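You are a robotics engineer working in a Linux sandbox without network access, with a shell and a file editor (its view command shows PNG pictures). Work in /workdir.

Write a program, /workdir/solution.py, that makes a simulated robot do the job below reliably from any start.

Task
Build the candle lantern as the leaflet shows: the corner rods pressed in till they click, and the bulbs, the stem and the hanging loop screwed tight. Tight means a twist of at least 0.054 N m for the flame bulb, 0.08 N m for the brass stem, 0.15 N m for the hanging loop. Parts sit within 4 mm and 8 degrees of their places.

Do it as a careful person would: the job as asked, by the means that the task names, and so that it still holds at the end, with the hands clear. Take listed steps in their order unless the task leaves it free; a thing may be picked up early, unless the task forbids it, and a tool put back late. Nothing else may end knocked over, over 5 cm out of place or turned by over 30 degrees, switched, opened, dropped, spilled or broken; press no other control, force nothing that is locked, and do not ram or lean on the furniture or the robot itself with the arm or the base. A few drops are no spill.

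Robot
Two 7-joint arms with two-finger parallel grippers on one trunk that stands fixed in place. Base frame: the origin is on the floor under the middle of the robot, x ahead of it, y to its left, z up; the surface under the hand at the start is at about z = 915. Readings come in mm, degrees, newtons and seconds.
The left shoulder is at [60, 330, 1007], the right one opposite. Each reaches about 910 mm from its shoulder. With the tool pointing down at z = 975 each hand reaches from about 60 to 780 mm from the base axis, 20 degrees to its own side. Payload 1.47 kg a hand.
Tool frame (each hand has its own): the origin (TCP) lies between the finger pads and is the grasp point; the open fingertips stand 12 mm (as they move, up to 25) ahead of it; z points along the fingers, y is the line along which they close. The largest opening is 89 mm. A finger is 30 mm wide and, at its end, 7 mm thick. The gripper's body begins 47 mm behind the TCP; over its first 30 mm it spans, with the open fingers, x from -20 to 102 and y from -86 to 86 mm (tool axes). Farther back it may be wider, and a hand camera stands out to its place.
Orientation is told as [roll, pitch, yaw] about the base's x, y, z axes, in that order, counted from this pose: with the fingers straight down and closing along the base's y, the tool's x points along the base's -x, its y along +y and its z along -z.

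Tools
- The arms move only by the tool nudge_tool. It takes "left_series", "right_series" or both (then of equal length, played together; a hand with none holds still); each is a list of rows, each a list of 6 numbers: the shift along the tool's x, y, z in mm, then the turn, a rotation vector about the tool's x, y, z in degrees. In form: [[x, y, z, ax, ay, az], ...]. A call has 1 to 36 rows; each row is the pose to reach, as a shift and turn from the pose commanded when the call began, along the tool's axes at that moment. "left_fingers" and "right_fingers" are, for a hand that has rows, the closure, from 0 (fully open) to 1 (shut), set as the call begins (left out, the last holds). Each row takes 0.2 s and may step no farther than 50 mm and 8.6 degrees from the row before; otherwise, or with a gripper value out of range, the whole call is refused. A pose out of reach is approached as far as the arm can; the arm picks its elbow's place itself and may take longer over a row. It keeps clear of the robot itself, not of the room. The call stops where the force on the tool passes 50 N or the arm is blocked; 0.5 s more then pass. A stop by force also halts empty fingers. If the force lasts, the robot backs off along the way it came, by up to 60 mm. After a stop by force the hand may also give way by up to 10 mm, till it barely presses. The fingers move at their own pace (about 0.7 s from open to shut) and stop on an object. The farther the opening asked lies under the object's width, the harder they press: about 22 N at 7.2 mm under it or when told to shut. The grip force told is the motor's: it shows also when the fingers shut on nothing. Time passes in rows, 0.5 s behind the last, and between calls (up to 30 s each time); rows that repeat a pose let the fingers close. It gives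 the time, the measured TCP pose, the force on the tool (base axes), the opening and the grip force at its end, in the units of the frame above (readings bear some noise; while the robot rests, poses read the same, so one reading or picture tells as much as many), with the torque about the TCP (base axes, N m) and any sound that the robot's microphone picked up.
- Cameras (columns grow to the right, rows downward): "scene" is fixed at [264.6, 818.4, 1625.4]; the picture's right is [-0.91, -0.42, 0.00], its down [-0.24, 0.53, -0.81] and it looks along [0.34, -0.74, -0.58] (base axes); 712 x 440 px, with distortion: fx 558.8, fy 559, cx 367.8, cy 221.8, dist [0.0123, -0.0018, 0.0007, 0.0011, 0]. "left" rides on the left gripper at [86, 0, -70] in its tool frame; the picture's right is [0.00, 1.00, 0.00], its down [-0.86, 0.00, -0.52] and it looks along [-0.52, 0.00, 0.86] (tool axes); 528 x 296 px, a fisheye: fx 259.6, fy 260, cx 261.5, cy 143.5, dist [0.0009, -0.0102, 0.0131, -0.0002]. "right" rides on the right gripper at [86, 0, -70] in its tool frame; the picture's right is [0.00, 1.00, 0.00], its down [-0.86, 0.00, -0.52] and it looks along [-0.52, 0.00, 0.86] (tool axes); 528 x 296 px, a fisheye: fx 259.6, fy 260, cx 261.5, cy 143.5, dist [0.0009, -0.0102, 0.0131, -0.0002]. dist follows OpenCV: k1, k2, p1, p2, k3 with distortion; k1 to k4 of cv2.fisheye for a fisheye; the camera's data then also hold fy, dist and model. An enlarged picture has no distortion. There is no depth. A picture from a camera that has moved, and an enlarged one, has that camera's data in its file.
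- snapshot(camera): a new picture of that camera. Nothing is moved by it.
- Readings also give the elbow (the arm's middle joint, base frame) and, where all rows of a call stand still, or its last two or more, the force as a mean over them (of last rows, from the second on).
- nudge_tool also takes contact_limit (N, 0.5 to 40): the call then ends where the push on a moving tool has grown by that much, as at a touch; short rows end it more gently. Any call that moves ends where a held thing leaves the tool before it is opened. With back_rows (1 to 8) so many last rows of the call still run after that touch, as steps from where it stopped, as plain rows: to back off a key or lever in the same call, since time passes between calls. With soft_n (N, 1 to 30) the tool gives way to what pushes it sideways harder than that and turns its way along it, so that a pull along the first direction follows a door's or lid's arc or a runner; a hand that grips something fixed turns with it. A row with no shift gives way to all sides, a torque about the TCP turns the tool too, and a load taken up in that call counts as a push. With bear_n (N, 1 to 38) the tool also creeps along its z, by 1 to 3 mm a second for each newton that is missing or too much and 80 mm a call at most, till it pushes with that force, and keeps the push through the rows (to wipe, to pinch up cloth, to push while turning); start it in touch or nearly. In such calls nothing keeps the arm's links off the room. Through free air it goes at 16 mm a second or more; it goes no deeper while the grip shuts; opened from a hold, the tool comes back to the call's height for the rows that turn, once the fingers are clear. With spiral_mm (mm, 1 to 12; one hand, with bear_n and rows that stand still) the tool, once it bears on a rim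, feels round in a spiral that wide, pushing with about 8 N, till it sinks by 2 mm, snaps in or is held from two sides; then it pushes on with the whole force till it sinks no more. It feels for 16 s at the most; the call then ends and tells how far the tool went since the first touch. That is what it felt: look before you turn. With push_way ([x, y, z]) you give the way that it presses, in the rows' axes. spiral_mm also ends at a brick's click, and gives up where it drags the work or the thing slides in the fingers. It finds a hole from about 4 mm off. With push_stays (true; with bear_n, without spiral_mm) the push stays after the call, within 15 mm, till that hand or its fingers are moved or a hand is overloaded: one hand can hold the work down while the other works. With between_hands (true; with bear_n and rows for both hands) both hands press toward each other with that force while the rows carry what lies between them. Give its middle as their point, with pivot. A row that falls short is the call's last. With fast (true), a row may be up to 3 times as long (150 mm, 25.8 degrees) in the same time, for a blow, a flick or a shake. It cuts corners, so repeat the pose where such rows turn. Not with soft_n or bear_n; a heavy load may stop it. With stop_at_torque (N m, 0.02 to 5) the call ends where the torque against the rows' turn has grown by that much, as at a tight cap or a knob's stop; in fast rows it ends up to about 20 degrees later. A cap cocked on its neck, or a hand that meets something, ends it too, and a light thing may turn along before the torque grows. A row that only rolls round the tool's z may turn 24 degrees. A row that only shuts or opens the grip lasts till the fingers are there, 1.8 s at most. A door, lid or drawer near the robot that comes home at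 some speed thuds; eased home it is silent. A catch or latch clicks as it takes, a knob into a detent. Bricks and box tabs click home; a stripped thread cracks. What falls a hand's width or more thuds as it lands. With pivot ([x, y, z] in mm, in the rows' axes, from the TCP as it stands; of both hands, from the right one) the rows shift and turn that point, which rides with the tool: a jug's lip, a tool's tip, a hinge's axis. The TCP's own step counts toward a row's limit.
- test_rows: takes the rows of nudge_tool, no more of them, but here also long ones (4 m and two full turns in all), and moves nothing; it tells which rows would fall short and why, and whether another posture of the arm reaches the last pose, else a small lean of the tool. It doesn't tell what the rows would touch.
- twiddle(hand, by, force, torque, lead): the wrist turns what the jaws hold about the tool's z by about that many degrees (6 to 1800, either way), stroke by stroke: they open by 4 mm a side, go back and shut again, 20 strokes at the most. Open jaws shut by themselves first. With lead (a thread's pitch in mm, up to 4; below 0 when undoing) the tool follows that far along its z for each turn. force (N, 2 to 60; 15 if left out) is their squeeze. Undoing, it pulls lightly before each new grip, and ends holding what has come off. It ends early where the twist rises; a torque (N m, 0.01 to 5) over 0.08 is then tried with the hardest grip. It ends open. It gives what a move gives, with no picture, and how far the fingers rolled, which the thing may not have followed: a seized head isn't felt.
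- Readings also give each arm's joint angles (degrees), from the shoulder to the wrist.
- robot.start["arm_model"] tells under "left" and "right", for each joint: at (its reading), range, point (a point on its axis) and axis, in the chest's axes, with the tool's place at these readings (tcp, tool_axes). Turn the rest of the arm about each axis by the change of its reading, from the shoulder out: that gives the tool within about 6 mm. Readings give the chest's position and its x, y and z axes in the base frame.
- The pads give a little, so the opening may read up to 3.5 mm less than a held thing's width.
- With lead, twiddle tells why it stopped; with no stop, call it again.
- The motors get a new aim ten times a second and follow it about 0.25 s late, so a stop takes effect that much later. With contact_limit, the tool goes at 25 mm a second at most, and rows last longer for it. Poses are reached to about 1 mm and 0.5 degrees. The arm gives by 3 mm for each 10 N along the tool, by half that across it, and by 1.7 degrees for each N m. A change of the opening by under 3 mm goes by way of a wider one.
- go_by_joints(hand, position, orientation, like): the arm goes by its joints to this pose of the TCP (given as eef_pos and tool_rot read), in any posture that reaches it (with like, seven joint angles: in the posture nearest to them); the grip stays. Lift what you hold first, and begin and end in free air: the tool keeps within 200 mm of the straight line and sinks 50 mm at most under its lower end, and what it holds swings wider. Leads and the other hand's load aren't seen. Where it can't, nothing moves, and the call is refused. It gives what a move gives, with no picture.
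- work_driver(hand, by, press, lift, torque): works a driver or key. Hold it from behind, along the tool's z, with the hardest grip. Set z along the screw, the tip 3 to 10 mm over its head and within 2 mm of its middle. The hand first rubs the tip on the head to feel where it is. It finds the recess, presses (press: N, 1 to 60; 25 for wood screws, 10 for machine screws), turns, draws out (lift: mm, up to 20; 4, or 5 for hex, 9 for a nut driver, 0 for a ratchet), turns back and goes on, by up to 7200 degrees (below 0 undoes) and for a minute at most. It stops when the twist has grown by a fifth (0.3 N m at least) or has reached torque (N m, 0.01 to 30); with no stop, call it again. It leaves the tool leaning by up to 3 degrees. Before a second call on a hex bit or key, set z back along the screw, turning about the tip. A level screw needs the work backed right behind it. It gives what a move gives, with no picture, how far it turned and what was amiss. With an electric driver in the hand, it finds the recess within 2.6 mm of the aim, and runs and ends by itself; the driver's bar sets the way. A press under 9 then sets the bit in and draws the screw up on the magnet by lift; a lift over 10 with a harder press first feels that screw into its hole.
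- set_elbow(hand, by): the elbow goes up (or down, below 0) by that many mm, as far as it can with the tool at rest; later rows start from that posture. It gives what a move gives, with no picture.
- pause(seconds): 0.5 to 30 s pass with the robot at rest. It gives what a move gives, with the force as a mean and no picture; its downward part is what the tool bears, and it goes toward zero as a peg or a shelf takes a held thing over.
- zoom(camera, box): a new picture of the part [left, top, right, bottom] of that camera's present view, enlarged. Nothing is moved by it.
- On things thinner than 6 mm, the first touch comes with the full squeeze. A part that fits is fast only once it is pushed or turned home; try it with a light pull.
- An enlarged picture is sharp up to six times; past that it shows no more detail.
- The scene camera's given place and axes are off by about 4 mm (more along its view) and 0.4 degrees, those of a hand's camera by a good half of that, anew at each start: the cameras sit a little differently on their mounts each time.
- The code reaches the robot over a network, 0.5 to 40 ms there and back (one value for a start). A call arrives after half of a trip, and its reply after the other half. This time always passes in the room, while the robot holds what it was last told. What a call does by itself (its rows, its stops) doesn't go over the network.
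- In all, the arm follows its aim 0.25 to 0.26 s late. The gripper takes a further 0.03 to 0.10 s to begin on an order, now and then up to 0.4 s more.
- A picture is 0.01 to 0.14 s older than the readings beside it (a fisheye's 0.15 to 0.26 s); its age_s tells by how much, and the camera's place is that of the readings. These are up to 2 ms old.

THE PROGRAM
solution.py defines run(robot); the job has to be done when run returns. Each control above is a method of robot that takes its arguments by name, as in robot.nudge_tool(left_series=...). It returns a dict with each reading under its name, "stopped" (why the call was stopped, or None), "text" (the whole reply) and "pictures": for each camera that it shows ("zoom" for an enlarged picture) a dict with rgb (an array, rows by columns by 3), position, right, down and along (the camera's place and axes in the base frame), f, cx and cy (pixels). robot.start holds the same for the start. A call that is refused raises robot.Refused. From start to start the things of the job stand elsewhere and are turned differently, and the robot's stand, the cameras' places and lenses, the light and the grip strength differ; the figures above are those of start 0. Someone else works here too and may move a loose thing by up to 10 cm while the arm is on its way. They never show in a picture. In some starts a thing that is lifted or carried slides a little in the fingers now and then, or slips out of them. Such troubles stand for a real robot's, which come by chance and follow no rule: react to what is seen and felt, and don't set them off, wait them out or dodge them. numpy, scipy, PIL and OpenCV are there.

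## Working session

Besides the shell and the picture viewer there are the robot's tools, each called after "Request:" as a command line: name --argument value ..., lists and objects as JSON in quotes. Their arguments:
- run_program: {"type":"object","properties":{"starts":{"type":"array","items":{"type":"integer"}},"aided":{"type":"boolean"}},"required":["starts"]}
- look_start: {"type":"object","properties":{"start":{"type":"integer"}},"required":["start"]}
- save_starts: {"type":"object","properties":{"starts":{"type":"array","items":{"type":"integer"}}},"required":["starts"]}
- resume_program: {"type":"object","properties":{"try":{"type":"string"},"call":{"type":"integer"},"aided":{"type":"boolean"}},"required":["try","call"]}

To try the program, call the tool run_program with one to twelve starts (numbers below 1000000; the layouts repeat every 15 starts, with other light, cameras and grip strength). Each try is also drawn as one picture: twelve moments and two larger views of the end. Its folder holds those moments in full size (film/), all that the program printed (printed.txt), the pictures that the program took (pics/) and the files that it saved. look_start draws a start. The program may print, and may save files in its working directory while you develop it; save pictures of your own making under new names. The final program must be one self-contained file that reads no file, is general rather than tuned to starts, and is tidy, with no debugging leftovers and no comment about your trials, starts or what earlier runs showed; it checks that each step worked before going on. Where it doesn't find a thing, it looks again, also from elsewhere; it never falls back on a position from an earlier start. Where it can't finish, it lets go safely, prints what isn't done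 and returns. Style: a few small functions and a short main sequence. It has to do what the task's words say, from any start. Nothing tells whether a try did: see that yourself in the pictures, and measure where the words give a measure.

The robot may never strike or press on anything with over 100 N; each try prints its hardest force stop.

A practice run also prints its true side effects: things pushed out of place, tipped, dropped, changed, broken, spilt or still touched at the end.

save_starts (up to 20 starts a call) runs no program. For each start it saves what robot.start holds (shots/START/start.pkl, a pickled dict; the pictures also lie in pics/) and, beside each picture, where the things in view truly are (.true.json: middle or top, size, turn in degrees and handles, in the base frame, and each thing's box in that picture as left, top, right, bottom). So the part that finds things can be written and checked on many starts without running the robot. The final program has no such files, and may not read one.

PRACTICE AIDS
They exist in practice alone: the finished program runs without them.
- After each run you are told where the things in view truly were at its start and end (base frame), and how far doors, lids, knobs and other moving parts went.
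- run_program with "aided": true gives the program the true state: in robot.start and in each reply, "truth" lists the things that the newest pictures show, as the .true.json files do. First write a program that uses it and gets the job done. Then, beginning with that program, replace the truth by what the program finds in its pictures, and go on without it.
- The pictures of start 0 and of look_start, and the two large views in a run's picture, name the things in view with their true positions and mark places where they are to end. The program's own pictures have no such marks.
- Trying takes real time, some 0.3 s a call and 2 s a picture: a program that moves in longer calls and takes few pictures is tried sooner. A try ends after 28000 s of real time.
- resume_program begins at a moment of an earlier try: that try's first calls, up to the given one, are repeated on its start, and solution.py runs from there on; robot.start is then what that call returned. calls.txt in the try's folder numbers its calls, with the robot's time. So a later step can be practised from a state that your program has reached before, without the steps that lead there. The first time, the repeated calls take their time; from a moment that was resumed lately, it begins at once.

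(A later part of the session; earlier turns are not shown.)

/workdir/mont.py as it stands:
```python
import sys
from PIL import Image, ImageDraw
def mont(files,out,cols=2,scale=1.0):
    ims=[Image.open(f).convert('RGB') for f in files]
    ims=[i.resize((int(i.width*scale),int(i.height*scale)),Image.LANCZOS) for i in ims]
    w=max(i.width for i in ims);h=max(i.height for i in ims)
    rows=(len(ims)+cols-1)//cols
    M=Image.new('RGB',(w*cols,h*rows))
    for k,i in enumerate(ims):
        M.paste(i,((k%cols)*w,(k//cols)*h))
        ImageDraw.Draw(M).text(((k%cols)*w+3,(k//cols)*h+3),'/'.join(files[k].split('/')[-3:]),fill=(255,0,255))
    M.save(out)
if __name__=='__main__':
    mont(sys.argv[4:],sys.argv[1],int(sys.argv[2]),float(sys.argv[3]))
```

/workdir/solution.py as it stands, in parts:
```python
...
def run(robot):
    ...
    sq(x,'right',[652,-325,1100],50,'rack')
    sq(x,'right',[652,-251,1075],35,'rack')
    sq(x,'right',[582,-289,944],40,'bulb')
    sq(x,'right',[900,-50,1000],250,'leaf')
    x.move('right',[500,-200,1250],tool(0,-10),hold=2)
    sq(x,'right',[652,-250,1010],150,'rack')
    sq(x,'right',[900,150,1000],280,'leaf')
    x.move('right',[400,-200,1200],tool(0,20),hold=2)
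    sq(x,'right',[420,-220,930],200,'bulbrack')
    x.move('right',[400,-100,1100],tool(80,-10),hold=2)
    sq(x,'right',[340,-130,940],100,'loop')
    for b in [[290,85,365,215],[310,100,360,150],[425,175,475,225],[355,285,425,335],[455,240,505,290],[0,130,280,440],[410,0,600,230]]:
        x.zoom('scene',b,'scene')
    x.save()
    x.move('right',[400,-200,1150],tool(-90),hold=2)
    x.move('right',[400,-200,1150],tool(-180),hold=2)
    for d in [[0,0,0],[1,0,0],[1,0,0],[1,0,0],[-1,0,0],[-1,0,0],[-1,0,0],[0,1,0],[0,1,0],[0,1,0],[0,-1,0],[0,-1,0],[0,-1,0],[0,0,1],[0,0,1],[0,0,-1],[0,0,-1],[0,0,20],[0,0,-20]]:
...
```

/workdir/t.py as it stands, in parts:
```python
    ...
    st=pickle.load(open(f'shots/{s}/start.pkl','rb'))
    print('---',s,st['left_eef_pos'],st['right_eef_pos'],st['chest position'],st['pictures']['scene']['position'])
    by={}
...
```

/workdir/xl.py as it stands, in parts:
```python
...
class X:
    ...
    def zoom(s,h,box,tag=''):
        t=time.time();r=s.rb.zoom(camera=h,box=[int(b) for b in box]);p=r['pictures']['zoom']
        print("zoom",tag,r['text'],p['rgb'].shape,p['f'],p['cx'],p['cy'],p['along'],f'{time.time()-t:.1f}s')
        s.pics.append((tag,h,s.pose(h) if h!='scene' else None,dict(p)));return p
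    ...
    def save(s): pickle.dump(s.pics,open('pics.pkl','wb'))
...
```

View /workdir/v/a.png

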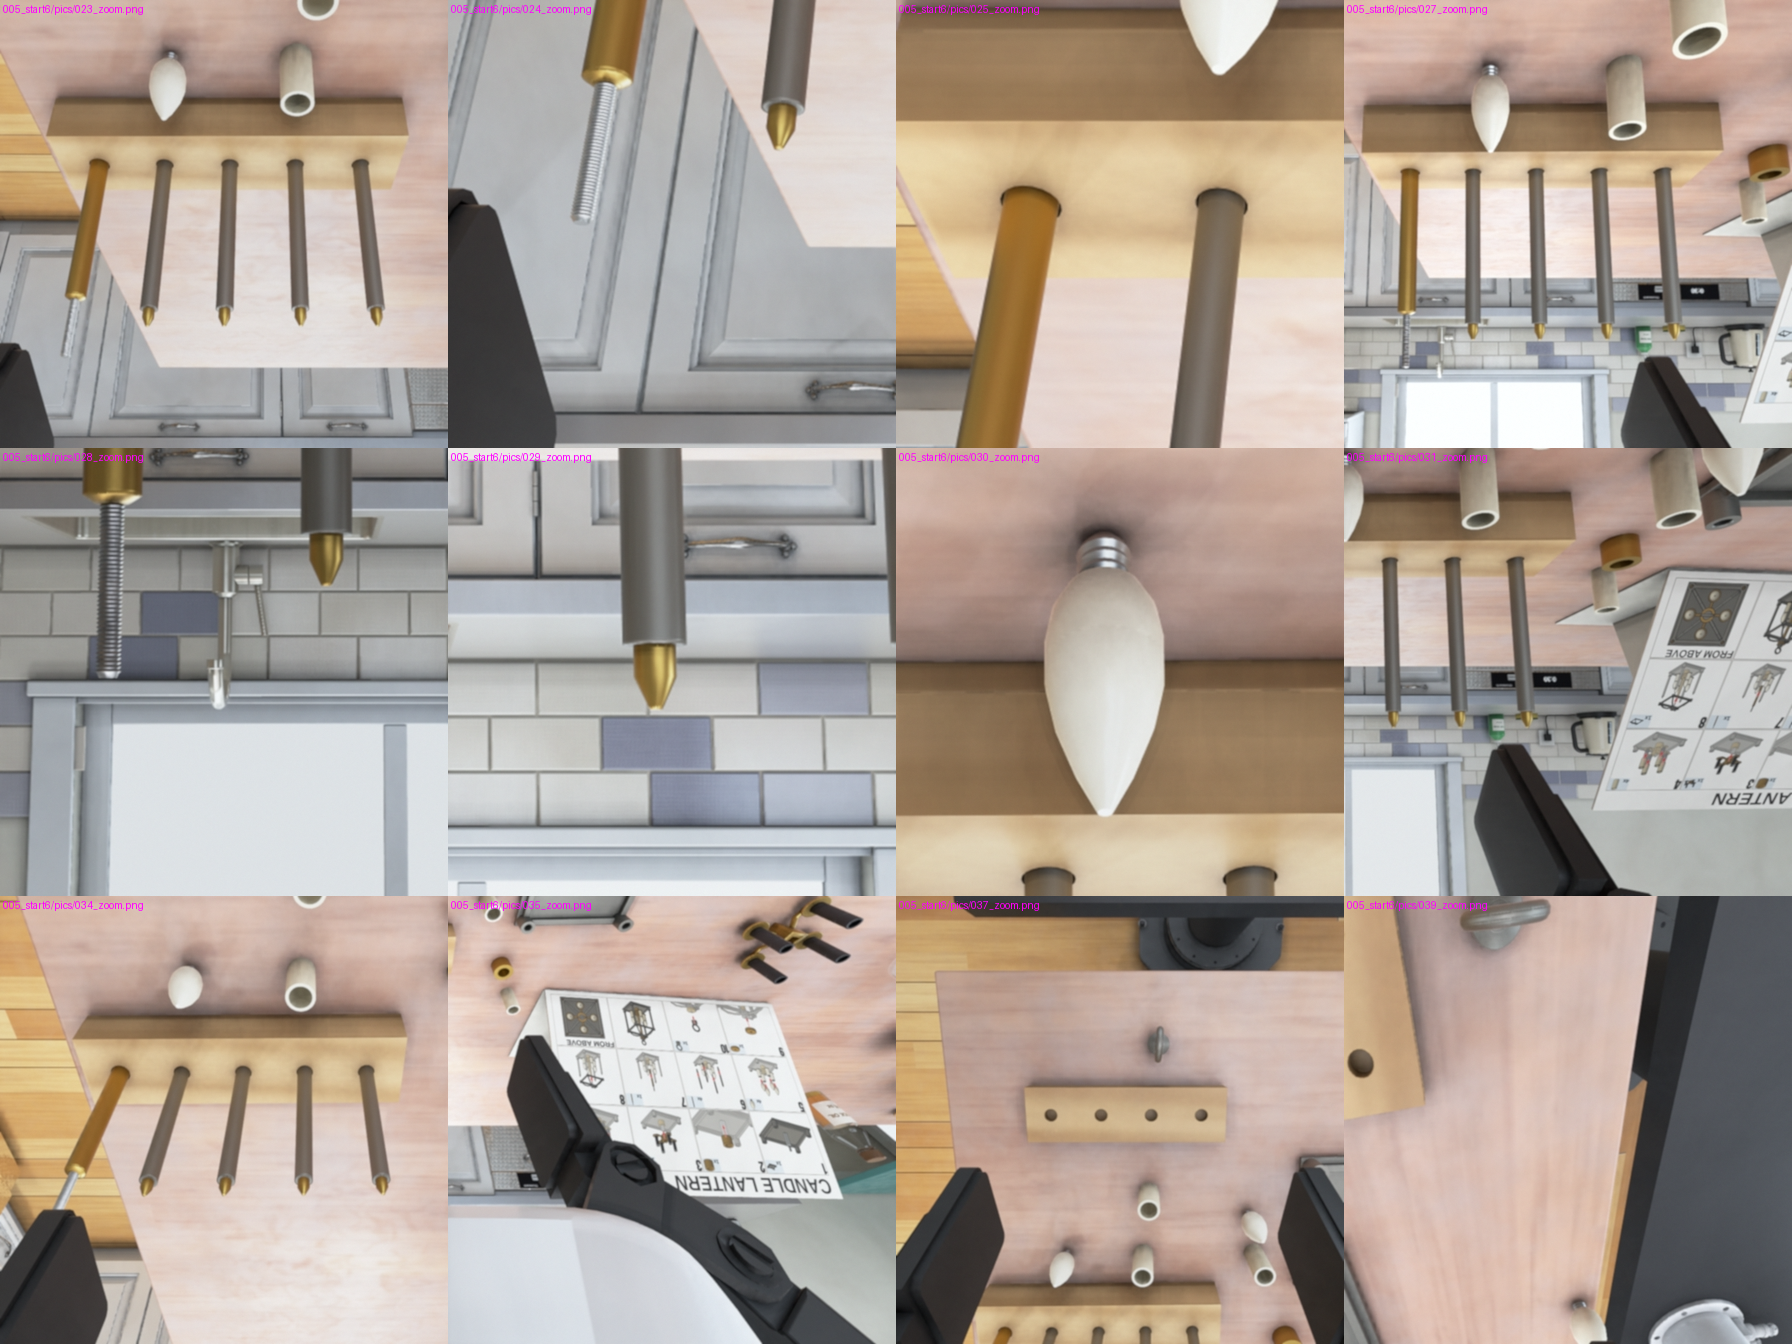

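View /workdir/v/b.png

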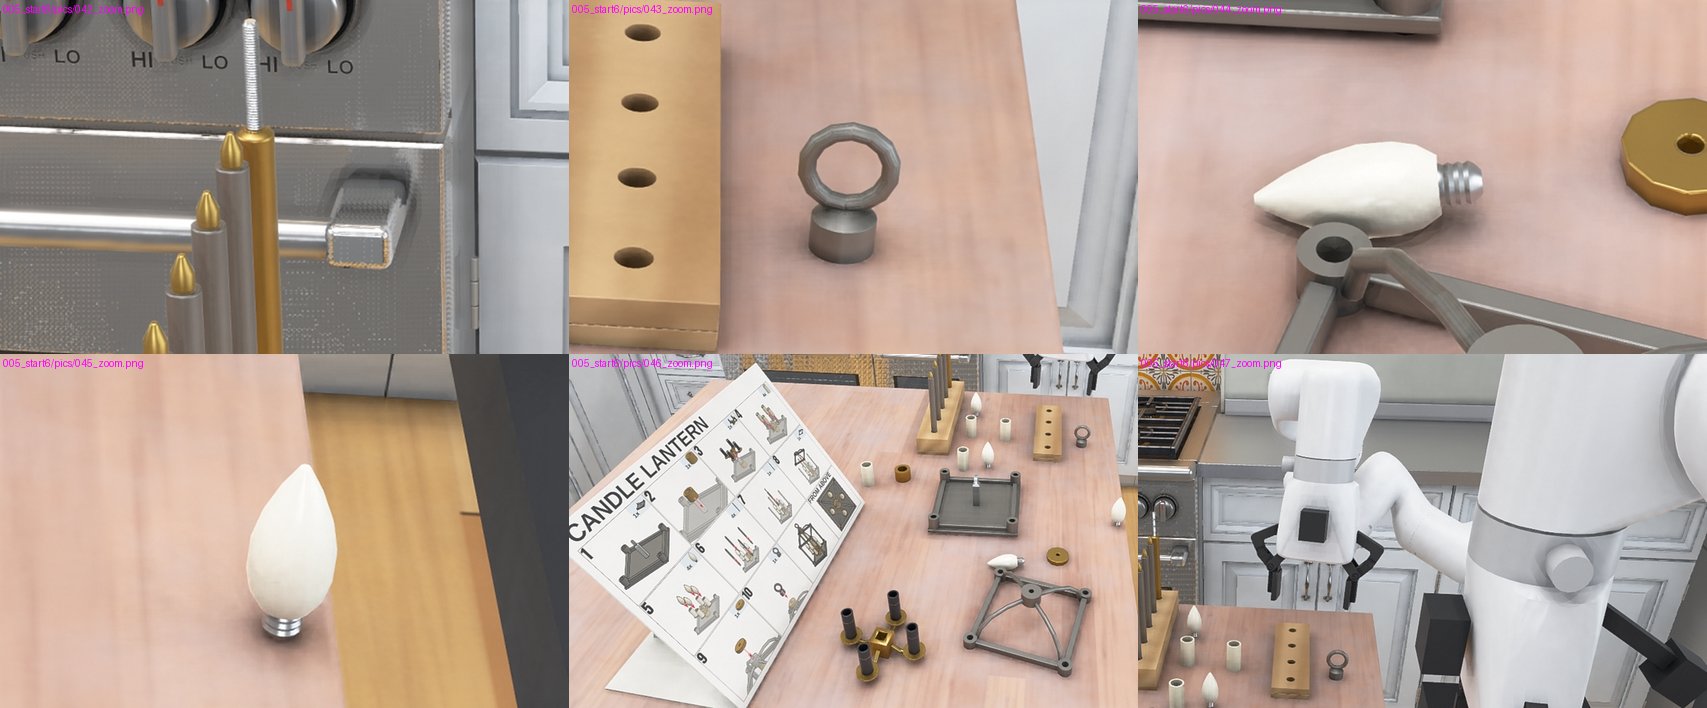

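```bash
cd /workdir && cat > meas.py <<'E'
import numpy as np, cv2, json, glob
from PIL import Image
from scipy.optimize import least_squares
from scipy.spatial.transform import Rotation as Rot
class Pic:
    def __init__(s,f):
        s.name=f;s.rgb=np.array(Image.open(f).convert('RGB'));d=json.load(open(f[:-4]+'.json'));s.d=d
        s.R0=Rot.from_matrix(np.array([d['right'],d['down'],d['along']]).T).as_matrix();s.p0=np.array(d['position']);s.f=d['f'];s.c=np.array([d['cx'],d['cy']])
        s.im=cv2.GaussianBlur(s.rgb.astype(np.float32),(0,0),0.8);s.set(np.zeros(8))
    def set(s,c):
        s.R=s.R0@Rot.from_rotvec(c[3:6],degrees=True).as_matrix();s.p=s.p0+s.R0@c[:3];s.o=c[6:8]
    def proj(s,P):
        q=(np.asarray(P,float)-s.p)@s.R;return q[...,:2]/q[...,2:]*s.f+s.c+s.o
    def ray(s,u):
        u=np.asarray(u,float);d=np.append((u-s.c-s.o)/s.f,1);return s.R@d
    def onz(s,u,z):
        d=s.ray(u);return s.p+d*(z-s.p[2])/d[2]
    def edge(s,uv,n,L):
        t=np.arange(-L-2,L+2.1,1.);g=(uv[:,None]+n[:,None]*t[None,:,None]).astype(np.float32)
        pr=cv2.remap(s.im,g[...,0],g[...,1],cv2.INTER_CUBIC,borderMode=cv2.BORDER_REPLICATE)
        m=np.linalg.norm(pr[:,2:]-pr[:,:-2],axis=2)/2
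        pk=(m[:,1:-1]>=m[:,2:])&(m[:,1:-1]>=m[:,:-2]);tt=t[2:-2]
        k=np.argmax(pk*m[:,1:-1]*np.exp(-(tt/L)**2),1);i=np.arange(len(k))
        a,b,c=m[i,k],m[i,k+1],m[i,k+2];o=tt[k]+np.clip(0.5*(a-c)/np.minimum(a-2*b+c,-1e-6),-.5,.5)
        ok=(b>2.5)&pk[i,k]&(uv>3).all(1)&(uv<np.array(s.rgb.shape[1::-1])-4).all(1)
        return o,ok
def circ(x,y,z,r,n=40):
    a=np.arange(n)*2*np.pi/n;return np.c_[x+r*np.cos(a),y+r*np.sin(a),np.full(n,z)],np.c_[-np.sin(a),np.cos(a),0*a]
def line(a,b,n=20):
    a=np.array(a,float);b=np.array(b,float);t=(np.arange(n)+.5)[:,None]/n
    return a+(b-a)*t,np.tile((b-a)/np.linalg.norm(b-a),(n,1))
def place(parts,x,y,yaw,z=915):
    R=Rot.from_euler('z',yaw,degrees=True).as_matrix()
    return np.vstack([p[0] for p in parts])@R.T+[x,y,z],np.vstack([p[1] for p in parts])@R.T
def fit(pics,model,prm,cal,freecal=False,Ls=(10,6,4,3,2,2),fixed=()):
    keys=[k for k in prm if k not in fixed];x=np.r_[[prm[k] for k in keys],cal]
    def un(x):
        p=dict(prm);p.update(zip(keys,x));c=x[len(keys):] if freecal else cal
        for pc in pics:pc.set(c)
        return p,c
    for L in Ls:
        p,c=un(x);P,T=model(p);obs=[]
        for pc in pics:
            uv=pc.proj(P);t=pc.proj(P+T*.1)-uv;n=np.c_[-t[:,1],t[:,0]];n/=np.linalg.norm(n,axis=1)[:,None]
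            o,ok=pc.edge(uv,n,L);obs.append((ok,n[ok],(uv+n*o[:,None])[ok]))
        def res(x):
            p,c=un(x);P,_=model(p)
            return np.concatenate([((pc.proj(P[ok])-u)*n).sum(1) for pc,(ok,n,u) in zip(pics,obs)]+[x[len(keys):]*0.02])
        r=least_squares(res,x,loss='cauchy',f_scale=max(.3,L/6));x=r.x
    p,c=un(x);print({k:round(float(v),2) for k,v in p.items()},np.round(c,3),'med',np.median(abs(r.fun)).round(3),len(r.fun))
    return p,c
def draw(pics,P,out,cols=3,s=1.0):
    ims=[]
    for pc in pics:
        im=cv2.resize(pc.rgb,None,fx=s,fy=s,interpolation=cv2.INTER_CUBIC)
        for u in (pc.proj(P)+.5)*s-.5:
            if abs(u).max()<5000:cv2.circle(im,tuple((u*16).astype(int)),10,(0,255,0),-1,cv2.LINE_AA,4)
        ims.append(im)
    while len(ims)%cols:ims.append(ims[0]*0)
    Image.fromarray(np.vstack([np.hstack(ims[i:i+cols]) for i in range(0,len(ims),cols)])).save(out)
A=[Pic(f) for f in sorted(glob.glob('runs/004_start4/pics/*zoom.png'))]
B=[Pic(f) for f in sorted(glob.glob('runs/005_start6/pics/*zoom.png'))]
Q=[(1,1),(1,-1),(-1,1),(-1,-1)]
def base(p):
    L=[circ(i*p['a'],j*p['a'],p['h'],r) for i,j in Q for r in(p['ro'],p['ri'])]+[circ(0,0,p['hs'],p['rs'])]
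    return place(L,p['x'],p['y'],p['yaw'])
E
python3 - <<'E'
from meas import *
pc=A[3]
for u in [(47/.8,175/.8),(272/.8,62/.8),(363/.8,252/.8),(172/.8,323/.8)]:print(pc.onz(u,938)-[522,114,0])
p,c=fit(A[:11],base,dict(x=522,y=114,yaw=168,a=65,h=23,ro=10,ri=5,hs=71,rs=3),np.zeros(8),True,Ls=(12,10,8,6,4,3,2,2))
np.save('calA.npy',c)
draw([A[i] for i in (0,3,5,9,10,8)],base(p)[0],'v/a.png')
p.update(x=542,y=40,yaw=-89)
p,c=fit(B[:8],base,p,np.zeros(8),True,Ls=(12,10,8,6,4,3,2,2))
np.save('calB.npy',c)
E
```

```text
[ 78.57159788  51.67229734 938.        ]
[ 51.26373003 -79.0771235  938.        ]
[-79.29419903 -51.46265247 938.        ]
[-51.72137437  79.33073131 938.        ]
{'x': 523.11, 'y': 114.35, 'yaw': 168.06, 'a': 66.6, 'h': 32.21, 'ro': 5.26, 'ri': 5.26, 'hs': 73.9, 'rs': 3.0} [-1.485  1.917 -4.521 -0.104 -0.039  0.174 -3.241 -1.257] med 0.622 3156
{'x': 540.88, 'y': 40.31, 'yaw': -88.71, 'a': 61.46, 'h': 29.14, 'ro': 4.65, 'ri': 4.65, 'hs': 78.83, 'rs': 6.13} [ 0.129  1.553 22.137  0.331  0.18   0.064  1.009 -6.315] med 0.726 1927
```

View /workdir/v/a.png

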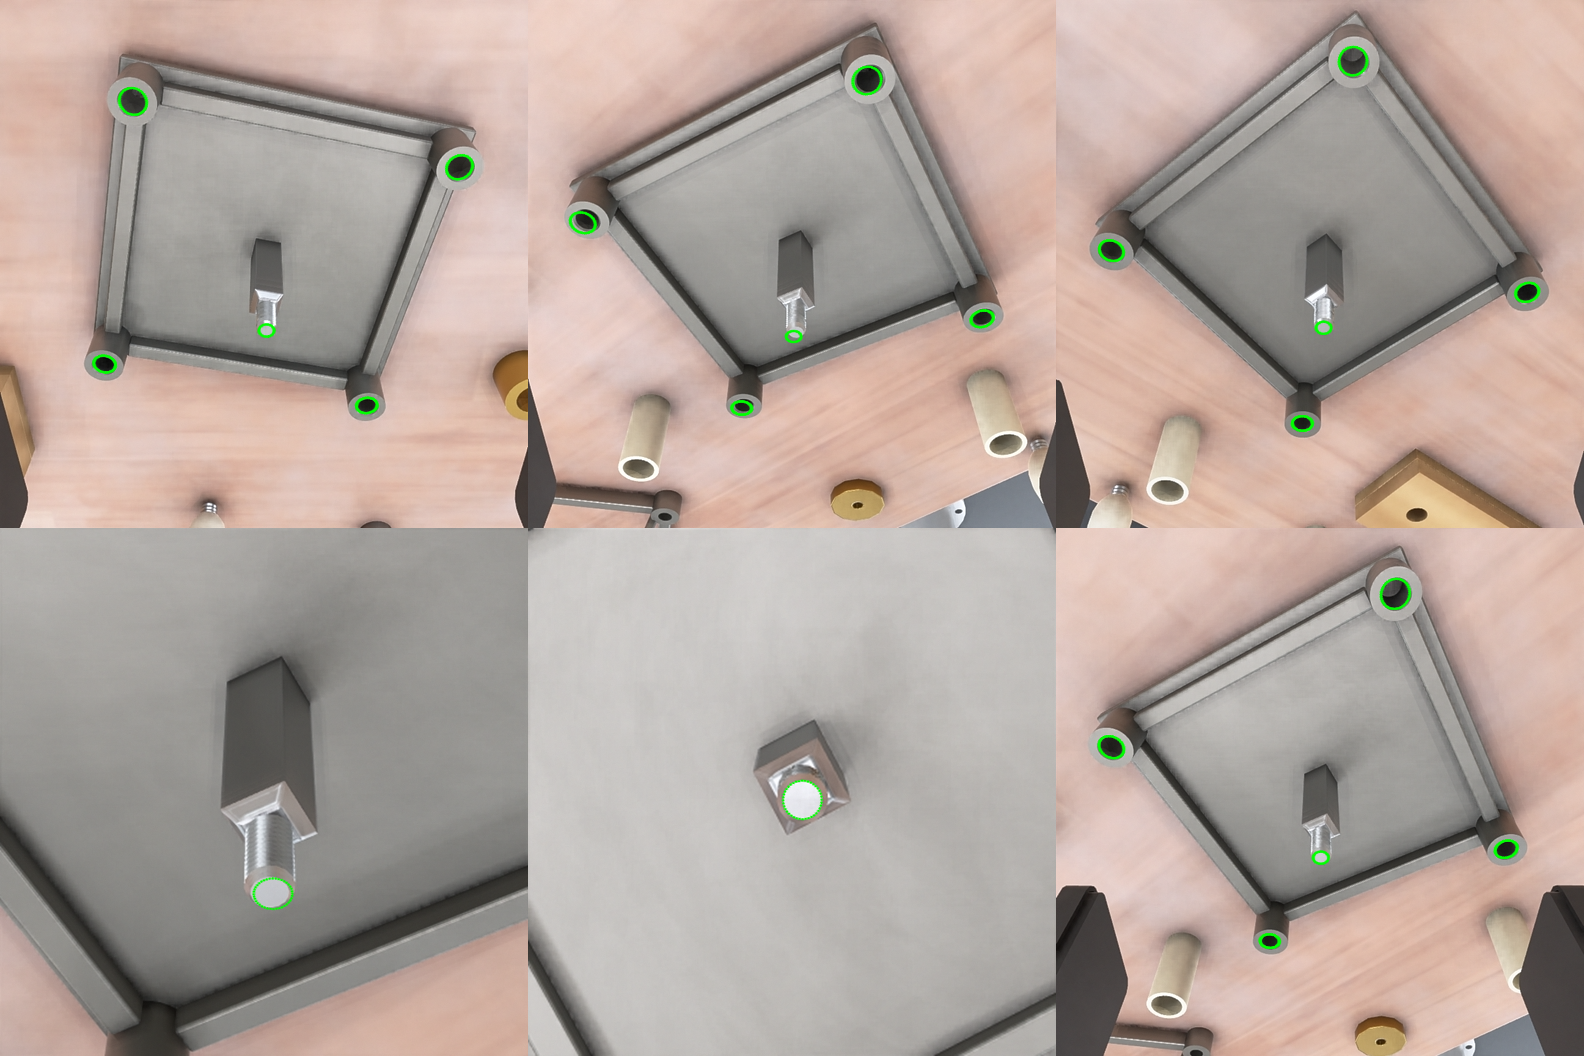

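```bash
cd /workdir && python3 - <<'E'
from meas import *
def base1(p):
    L=[circ(i*p['a'],j*p['a'],p['h'],p['ro']) for i,j in Q]+[circ(0,0,p['hs'],p['rs'])]
    return place(L,p['x'],p['y'],p['yaw'])
S=[A[i] for i in(0,1,2,4,5,6,8,9,10)]
p,c=fit(S,base,dict(x=522.5,y=114,yaw=168,a=66,h=28,ro=10,ri=5,hs=71,rs=3),np.zeros(8),True,Ls=(5,4,4,3,3,2,2),fixed=('ro','ri','hs'))
p,c=fit(S,base,p,c,True,Ls=(3,3,2,2),fixed=('hs',))
p,c=fit(S,base1,p,c,True,Ls=(3,3,2,2),fixed=('hs','ri'))
np.save('calA.npy',c)
for s in S: fit([s],base1,p,c,Ls=(2,2),fixed=('a','ro','ri','hs','rs'))
p.update(x=542,y=40,yaw=-89)
S=[B[i] for i in(0,3,4,5,7)]
p,c=fit(S,base,p,np.zeros(8),True,Ls=(6,5,4,3,2,2),fixed=('ro','ri','hs','a','h'))
p,c=fit(S,base1,p,c,True,Ls=(3,2,2),fixed=('ri','hs'))
for s in S: fit([s],base1,p,c,Ls=(2,2),fixed=('a','ro','ri','hs','rs'))
np.save('calB.npy',c)
E
```

```text
{'x': 523.22, 'y': 114.24, 'yaw': 168.1, 'a': 67.47, 'h': 29.28, 'ro': 10.0, 'ri': 5.0, 'hs': 71.0, 'rs': 3.05} [-1.541 -0.868 -5.475 -0.429  0.246  0.095 -0.057  0.158] med 0.68 2540
{'x': 523.19, 'y': 114.39, 'yaw': 168.12, 'a': 65.91, 'h': 30.68, 'ro': 9.46, 'ri': 5.39, 'hs': 71.0, 'rs': 2.97} [-1.401  0.042  0.343 -0.385  0.182  0.101 -0.364 -0.069] med 0.408 2586
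{'x': 523.24, 'y': 114.3, 'yaw': 168.05, 'a': 65.89, 'h': 30.83, 'ro': 9.46, 'ri': 5.39, 'hs': 71.0, 'rs': 2.97} [-1.31  -0.02   0.416 -0.379  0.182  0.172 -0.241 -0.156] med 0.255 1468
{'x': 523.11, 'y': 114.25, 'yaw': 168.02, 'a': 65.89, 'h': 31.49, 'ro': 9.46, 'ri': 5.39, 'hs': 71.0, 'rs': 2.97} [-1.31  -0.02   0.416 -0.379  0.182  0.172 -0.241 -0.156] med 0.154 204
{'x': 523.05, 'y': 113.95, 'yaw': 167.95, 'a': 65.89, 'h': 30.87, 'ro': 9.46, 'ri': 5.39, 'hs': 71.0, 'rs': 2.97} [-1.31  -0.02   0.416 -0.379  0.182  0.172 -0.241 -0.156] med 0.092 206
{'x': 523.2, 'y': 114.38, 'yaw': 168.08, 'a': 65.89, 'h': 30.86, 'ro': 9.46, 'ri': 5.39, 'hs': 71.0, 'rs': 2.97} [-1.31  -0.02   0.416 -0.379  0.182  0.172 -0.241 -0.156] med 0.092 208
{'x': 523.34, 'y': 114.31, 'yaw': 168.02, 'a': 65.89, 'h': 30.9, 'ro': 9.46, 'ri': 5.39, 'hs': 71.0, 'rs': 2.97} [-1.31  -0.02   0.416 -0.379  0.182  0.172 -0.241 -0.156] med 0.093 208
{'x': 523.0, 'y': 113.96, 'yaw': 167.98, 'a': 65.89, 'h': 30.86, 'ro': 9.46, 'ri': 5.39, 'hs': 71.0, 'rs': 2.97} [-1.31  -0.02   0.416 -0.379  0.182  0.172 -0.241 -0.156] med 0.093 206
{'x': 523.4, 'y': 114.51, 'yaw': 167.98, 'a': 65.89, 'h': 30.53, 'ro': 9.46, 'ri': 5.39, 'hs': 71.0, 'rs': 2.97} [-1.31  -0.02   0.416 -0.379  0.182  0.172 -0.241 -0.156] med 0.098 208
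{'x': 523.18, 'y': 114.33, 'yaw': 168.1, 'a': 65.89, 'h': 30.64, 'ro': 9.46, 'ri': 5.39, 'hs': 71.0, 'rs': 2.97} [-1.31  -0.02   0.416 -0.379  0.182  0.172 -0.241 -0.156] med 0.106 207
{'x': 523.23, 'y': 114.28, 'yaw': 163.0, 'a': 65.89, 'h': 30.83, 'ro': 9.46, 'ri': 5.39, 'hs': 71.0, 'rs': 2.97} [-1.31  -0.02   0.416 -0.379  0.182  0.172 -0.241 -0.156] med 0.067 48
{'x': 523.27, 'y': 114.32, 'yaw': 168.06, 'a': 65.89, 'h': 30.83, 'ro': 9.46, 'ri': 5.39, 'hs': 71.0, 'rs': 2.97} [-1.31  -0.02   0.416 -0.379  0.182  0.172 -0.241 -0.156] med 0.227 32
{'x': 542.34, 'y': 41.64, 'yaw': -88.39, 'a': 65.89, 'h': 30.83, 'ro': 9.46, 'ri': 5.39, 'hs': 71.0, 'rs': 1.82} [-0.403 -1.901 -1.247 -0.856  0.021 -0.132 -1.511  5.056] med 0.823 934
{'x': 542.31, 'y': 41.67, 'yaw': -88.11, 'a': 65.75, 'h': 30.69, 'ro': 9.45, 'ri': 5.39, 'hs': 71.0, 'rs': 1.99} [-0.019 -2.757 -0.541 -0.975 -0.049 -0.386 -1.324  4.783] med 0.818 500
{'x': 542.3, 'y': 41.67, 'yaw': -88.15, 'a': 65.75, 'h': 30.69, 'ro': 9.45, 'ri': 5.39, 'hs': 71.0, 'rs': 1.99} [-0.019 -2.757 -0.541 -0.975 -0.049 -0.386 -1.324  4.783] med 0.685 113
{'x': 542.17, 'y': 41.82, 'yaw': -88.1, 'a': 65.75, 'h': 30.1, 'ro': 9.45, 'ri': 5.39, 'hs': 71.0, 'rs': 1.99} [-0.019 -2.757 -0.541 -0.975 -0.049 -0.386 -1.324  4.783] med 1.005 111
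{'x': 542.33, 'y': 41.65, 'yaw': -88.04, 'a': 65.75, 'h': 30.66, 'ro': 9.45, 'ri': 5.39, 'hs': 71.0, 'rs': 1.99} [-0.019 -2.757 -0.541 -0.975 -0.049 -0.386 -1.324  4.783] med 0.611 90
{'x': 542.27, 'y': 41.69, 'yaw': -88.28, 'a': 65.75, 'h': 31.34, 'ro': 9.45, 'ri': 5.39, 'hs': 71.0, 'rs': 1.99} [-0.019 -2.757 -0.541 -0.975 -0.049 -0.386 -1.324  4.783] med 0.9 108
{'x': 542.23, 'y': 41.75, 'yaw': -88.04, 'a': 65.75, 'h': 30.72, 'ro': 9.45, 'ri': 5.39, 'hs': 71.0, 'rs': 1.99} [-0.019 -2.757 -0.541 -0.975 -0.049 -0.386 -1.324  4.783] med 0.687 113
```

```bash
cd /workdir && cat > m2.py <<'E'
from meas import *
cA=np.load('calA.npy')
for pc in A: pc.set(cA)
def sqr(h,z,hy=None):
    hy=hy or h
    c=[(h,hy),(-h,hy),(-h,-hy),(h,-hy)];return [line((*c[i],z),(*c[(i+1)%4],z)) for i in range(4)]
def tri(obs):
    M=np.zeros((3,3));b=np.zeros(3)
    for pc,u in obs:
        d=pc.ray(u);d/=np.linalg.norm(d);m=np.eye(3)-np.outer(d,d);M+=m;b+=m@pc.p
    return np.linalg.solve(M,b)
E
python3 - <<'E'
from m2 import *
S=[A[i] for i in(0,1,2,4,5,6,8)]
o=dict(x=523.24,y=114.3,yaw=168.05)
def run(S,f,prm,o,fixed=('x','y','yaw'),Ls=(6,4,3,2,2)):
    p,_=fit(S,lambda p:place(f(p),p['x'],p['y'],p['yaw']),{**o,**prm},cA,fixed=fixed,Ls=Ls);return place(f(p),p['x'],p['y'],p['yaw'])[0]
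P=[]
P+=[run(S,lambda p:sqr(p['w'],p['z']),dict(w=76,z=11),o,Ls=(3,2,2))]
rim=lambda p:[l for w in(p['w1'],p['w2']) for s in(1,-1) for l in(line((-52,s*w,p['z']),(52,s*w,p['z'])),line((s*w,-52,p['z']),(s*w,52,p['z'])))]
P+=[run(S,rim,dict(w1=62,w2=70,z=19),o,Ls=(3,2,2))]
P+=[run([A[9],A[10],A[8],A[4]],lambda p:sqr(p['w'],p['z']),dict(w=6,z=54),o)]
draw([A[4],A[8],A[9]],np.vstack(P),'v/a.png')
print('cross')
X=[(1,0),(-1,0),(0,1),(0,-1)]
S=A[11:14];o=dict(x=614.5,y=398,yaw=-88)
def f(p):return [circ(i*p['a'],j*p['a'],p['h'],p['r']) for i,j in X]
P=[run(S,f,dict(a=47,h=60,r=7.5),o,fixed=(),Ls=(10,8,6,4,3,2))]
P+=[run(S,f,dict(a=47,h=17,r=14),o,fixed=(),Ls=(10,8,6,4,3,2))]
P+=[run(S,lambda p:sqr(p['w'],p['z'])+sqr(p['w2'],p['z']),dict(w=12.5,w2=6.3,z=28),o,fixed=())]
draw(S,np.vstack(P),'v/b.png')
print('frame')
S=A[14:17];o=dict(x=421,y=412,yaw=-140)
def f(p):return [circ(i*p['a'],j*p['a'],p['h'],p['r']) for i,j in Q]
P=[run(S,f,dict(a=66,h=14,r=9.5),o,fixed=(),Ls=(6,4,3,2))]
P+=[run(S,f,dict(a=66,h=14,r=4.3),o,fixed=(),Ls=(4,3,2))]
P+=[run(S,lambda p:[circ(0,0,p['h'],p['r']),circ(0,0,p['h'],p['r2'])],dict(h=60,r=14,r2=3.5),o,fixed=('yaw',))]
P+=[run(S,rim,dict(w1=62,w2=70,z=11),o,Ls=(3,2,2),fixed=())]
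draw(S,np.vstack(P),'v/c.png')
ring=lambda p:[circ(0,0,p['h'],p['r']),circ(0,0,p['h'],p['r2'])]
print('spacer');run([A[18]],ring,dict(h=22,r=15,r2=9),dict(x=605,y=253,yaw=0),fixed=('yaw','h'),Ls=(14,10,6,3))
print('sleeve');run(A[19:21],ring,dict(h=44,r=11,r2=8.5),dict(x=483,y=259,yaw=0),fixed=('yaw',),Ls=(8,6,4,3))
print('rosette');run(A[21:23],ring,dict(h=8,r=18,r2=3.5),dict(x=333,y=218,yaw=0),fixed=('yaw',),Ls=(10,6,4,3))
E
python3 mont.py v/a.png 1 1 v/a.png v/b.png v/c.png
```

```text
{'x': 523.24, 'y': 114.3, 'yaw': 168.05, 'w': 75.63, 'z': 9.02} [-1.31  -0.02   0.416 -0.379  0.182  0.172 -0.241 -0.156] med 0.616 543
{'x': 523.24, 'y': 114.3, 'yaw': 168.05, 'w1': 62.47, 'w2': 69.37, 'z': 15.94} [-1.31  -0.02   0.416 -0.379  0.182  0.172 -0.241 -0.156] med 0.431 1127
{'x': 523.24, 'y': 114.3, 'yaw': 168.05, 'w': 6.01, 'z': 52.12} [-1.31  -0.02   0.416 -0.379  0.182  0.172 -0.241 -0.156] med 0.137 279
cross
{'x': 615.28, 'y': 397.52, 'yaw': -88.45, 'a': 45.8, 'h': 61.18, 'r': 7.76} [-1.31  -0.02   0.416 -0.379  0.182  0.172 -0.241 -0.156] med 0.621 487
{'x': 615.36, 'y': 397.65, 'yaw': -88.53, 'a': 45.66, 'h': 15.6, 'r': 14.45} [-1.31  -0.02   0.416 -0.379  0.182  0.172 -0.241 -0.156] med 0.541 445
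{'x': 615.4, 'y': 397.58, 'yaw': -88.27, 'w': 12.71, 'w2': 6.42, 'z': 29.18} [-1.31  -0.02   0.416 -0.379  0.182  0.172 -0.241 -0.156] med 0.258 487
frame
{'x': 420.46, 'y': 412.33, 'yaw': -140.12, 'a': 66.0, 'h': 13.76, 'r': 9.43} [-1.31  -0.02   0.416 -0.379  0.182  0.172 -0.241 -0.156] med 0.236 469
{'x': 420.46, 'y': 412.32, 'yaw': -140.11, 'a': 65.96, 'h': 13.78, 'r': 4.46} [-1.31  -0.02   0.416 -0.379  0.182  0.172 -0.241 -0.156] med 0.187 452
{'x': 420.56, 'y': 412.24, 'yaw': -140.0, 'h': 59.83, 'r': 13.93, 'r2': 3.65} [-1.31  -0.02   0.416 -0.379  0.182  0.172 -0.241 -0.156] med 0.216 248
{'x': 420.6, 'y': 412.54, 'yaw': -140.03, 'w1': 62.5, 'w2': 69.57, 'z': 10.36} [-1.31  -0.02   0.416 -0.379  0.182  0.172 -0.241 -0.156] med 0.471 475
spacer
{'x': 604.3, 'y': 253.47, 'yaw': 0.0, 'h': 22.0, 'r': 14.91, 'r2': 9.09} [-1.31  -0.02   0.416 -0.379  0.182  0.172 -0.241 -0.156] med 0.111 88
sleeve
{'x': 482.11, 'y': 259.7, 'yaw': 0.0, 'h': 43.92, 'r': 10.95, 'r2': 8.52} [-1.31  -0.02   0.416 -0.379  0.182  0.172 -0.241 -0.156] med 0.257 167
rosette
{'x': 332.79, 'y': 218.21, 'yaw': 0.0, 'h': 7.79, 'r': 16.97, 'r2': 3.61} [-1.31  -0.02   0.416 -0.379  0.182  0.172 -0.241 -0.156] med 0.518 162
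```

View /workdir/v/a.png

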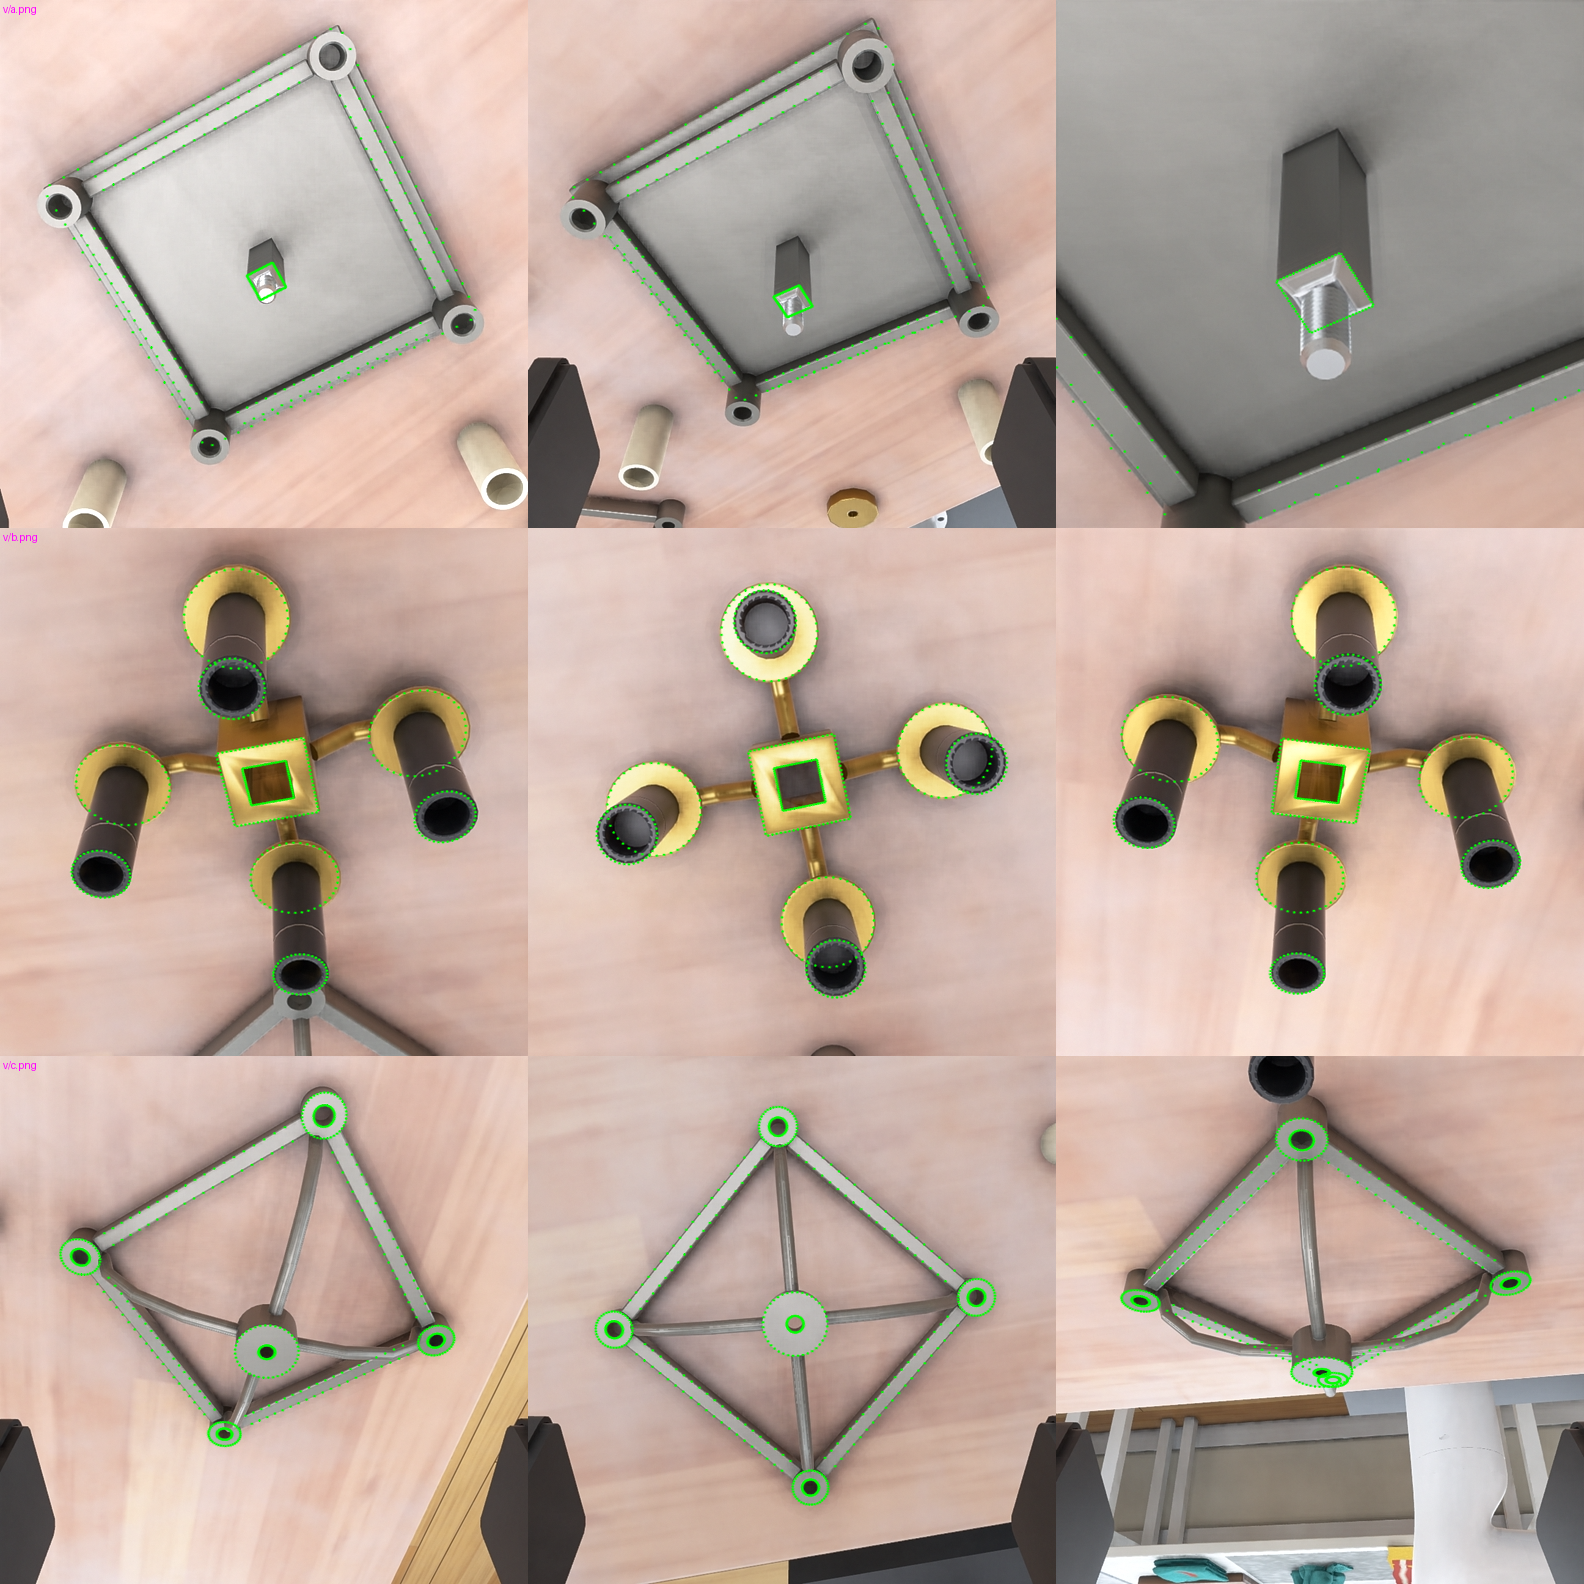

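```bash
cd /workdir && cat > m3.py <<'E'
from m2 import *
def base2(p):
    L=[circ(i*66,j*66,31,9.45) for i,j in Q]+[l for w in(62.5,69.5) for s in(1,-1) for l in(line((-52,s*w,16),(52,s*w,16)),line((s*w,-52,16),(s*w,52,16)))]
    return place(L,p['x'],p['y'],p['yaw'])
E
python3 - <<'E'
from m3 import *
S=[B[i] for i in(0,3,4,5,7)]
p,c=fit(S,base2,dict(x=542,y=41,yaw=-88.5),np.zeros(8),True,Ls=(4,4,3,3,2,2))
np.save('calB.npy',c)
for pc in B[:21]: pc.set(c)
def side(pc,o,w,h,s,out,dirn=None):
    # vertical plane through o, square to the view; grid in mm
    d=np.array(o[:2])-pc.p[:2];d/=np.linalg.norm(d);e=np.array([d[1],-d[0],0]) if dirn is None else np.array(dirn)
    u,z=np.meshgrid(np.arange(-w*s,w*s)/s,np.arange(h[1]*s,h[0]*s,-1)/s)
    P=np.array([o[0],o[1],915])+u[...,None]*e+z[...,None]*[0,0,1]
    g=pc.proj(P).astype(np.float32);im=cv2.remap(pc.rgb,g[...,0],g[...,1],cv2.INTER_CUBIC)
    st=5 if s>4 else 20
    for k in range(h[0],h[1]):
        if k%st==0: cv2.line(im,(0,int((h[1]-k)*s)),(im.shape[1],int((h[1]-k)*s)),(0,160,255),1);cv2.putText(im,str(k),(2,int((h[1]-k)*s)-2),0,.4,(255,0,0))
    for k in range(-w,w):
        if k%st==0: cv2.line(im,(int((k+w)*s),0),(int((k+w)*s),im.shape[0]),(0,160,255),1)
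    return im
ims=[side(B[14],(582.3,-288.3),20,(-5,65),9,0),side(B[13],(652.5,-250.3),15,(120,190),9,0),side(B[12],(653.8,-350.3),15,(145,215),9,0)]
o=Pic('runs/005_start6/pics/043_zoom.png');q=o.onz(((842-569)/.8,248/.8),915);print(q)
ims.append(side(o,q,20,(-10,60),9,0))
o=Pic('runs/005_start6/pics/045_zoom.png');q=o.onz((281/.8,(631-354)/.8),915);print(q)
ims.append(side(o,q,20,(-5,65),9,0))
Image.fromarray(np.hstack(ims)).save('v/a.png')
k=1/.85
print('rack corners',[tri([(B[8],np.array(a)*k),(B[11],(np.array(b)-[1344,0])*k),(B[16],(np.array(c)-[0,896])*k)]).round(1) for a,b,c in[((47,136),(1362,152),(72,1039)),((408,135),(1723,152),(406,1039))]])
print([B[16].onz((np.array(u)-[0,896])*k,951).round(1) for u in[(400,1104),(406,1039),(72,1039),(361,1073),(304,1073),(119,1073)]])
print('tips',[tri([(B[8],np.array(a)*k),(B[11],(np.array(b)-[1344,0])*k)]).round(1) for a,b in[((66,355),(1406,368)),((148,324),(1473,337)),((379,324),(1676,337))]])
print('bulbrack',[B[18].onz((np.array(u)-[896,896])*k,z).round(1) for z in (935,) for u in[(1025,1087),(1225,1087),(1224,1141),(1028,1141),(1051,1115),(1101,1115),(1201,1115)]])
print('table',[B[18].onz((np.array(u)-[896,896])*k,915).round(1) for u in[(936,970),(1340,971),(950,1165)]])
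s=Pic('runs/005_start6/pics/046_zoom.png')
print('leaf',[s.onz((np.array(u)-[569,354])/.8,915).round(1) for u in[(863,503),(740,706),(606,689)]],[B[17].onz((np.array(u)-[448,896])*k,915).round(1) for u in[(545,990),(770,1002)]])
print(tri([(s,(np.array((757,363))-[569,354])/.8),(B[15],(np.array((1593,809))-[1344,448])*k)]))
E
```

```text
{'x': 542.84, 'y': 40.19, 'yaw': -90.64} [ 0.24   8.892 -3.714 -2.084  0.143  2.08   3.32  47.665] med 0.83 809
[ 341.01271938 -182.38994265  915.        ]
[287.7393608   64.78562097 915.        ]
rack corners [array([ 604.9, -374.1,  947.9]), array([ 613. , -122.9,  951.5])]
[array([ 673.4, -121.8,  951. ]), array([ 612.4, -122.6,  951. ]), array([ 602.8, -374.5,  951. ]), array([ 641.5, -156. ,  951. ]), array([ 639.6, -201.7,  951. ]), array([ 633.7, -347.8,  951. ])]
tips [array([ 653.2, -355.9, 1091.8]), array([ 656.3, -304.8, 1070.1]), array([ 656.3, -150. , 1076. ])]
bulbrack [array([ 366.5, -318. ,  935. ]), array([ 373.3, -124.8,  935. ]), array([ 426.7, -125.2,  935. ]), array([ 419.5, -321. ,  935. ]), array([ 394.4, -295.6,  935. ]), array([ 396.2, -246.6,  935. ]), array([ 399.7, -148.2,  935. ])]
table [array([ 255.5, -396.2,  915. ]), array([268.8, -11.5, 915. ]), array([ 446.1, -413.3,  915. ])]
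leaf [array([739.4,  49.8, 915. ]), array([779.6, 459.9, 915. ]), array([959.7, 453.9, 915. ])] [array([702.2,  37.7, 915. ]), array([745.2, 444.8, 915. ])]
[ 887.35047456   31.03856954 1168.59583575]
```

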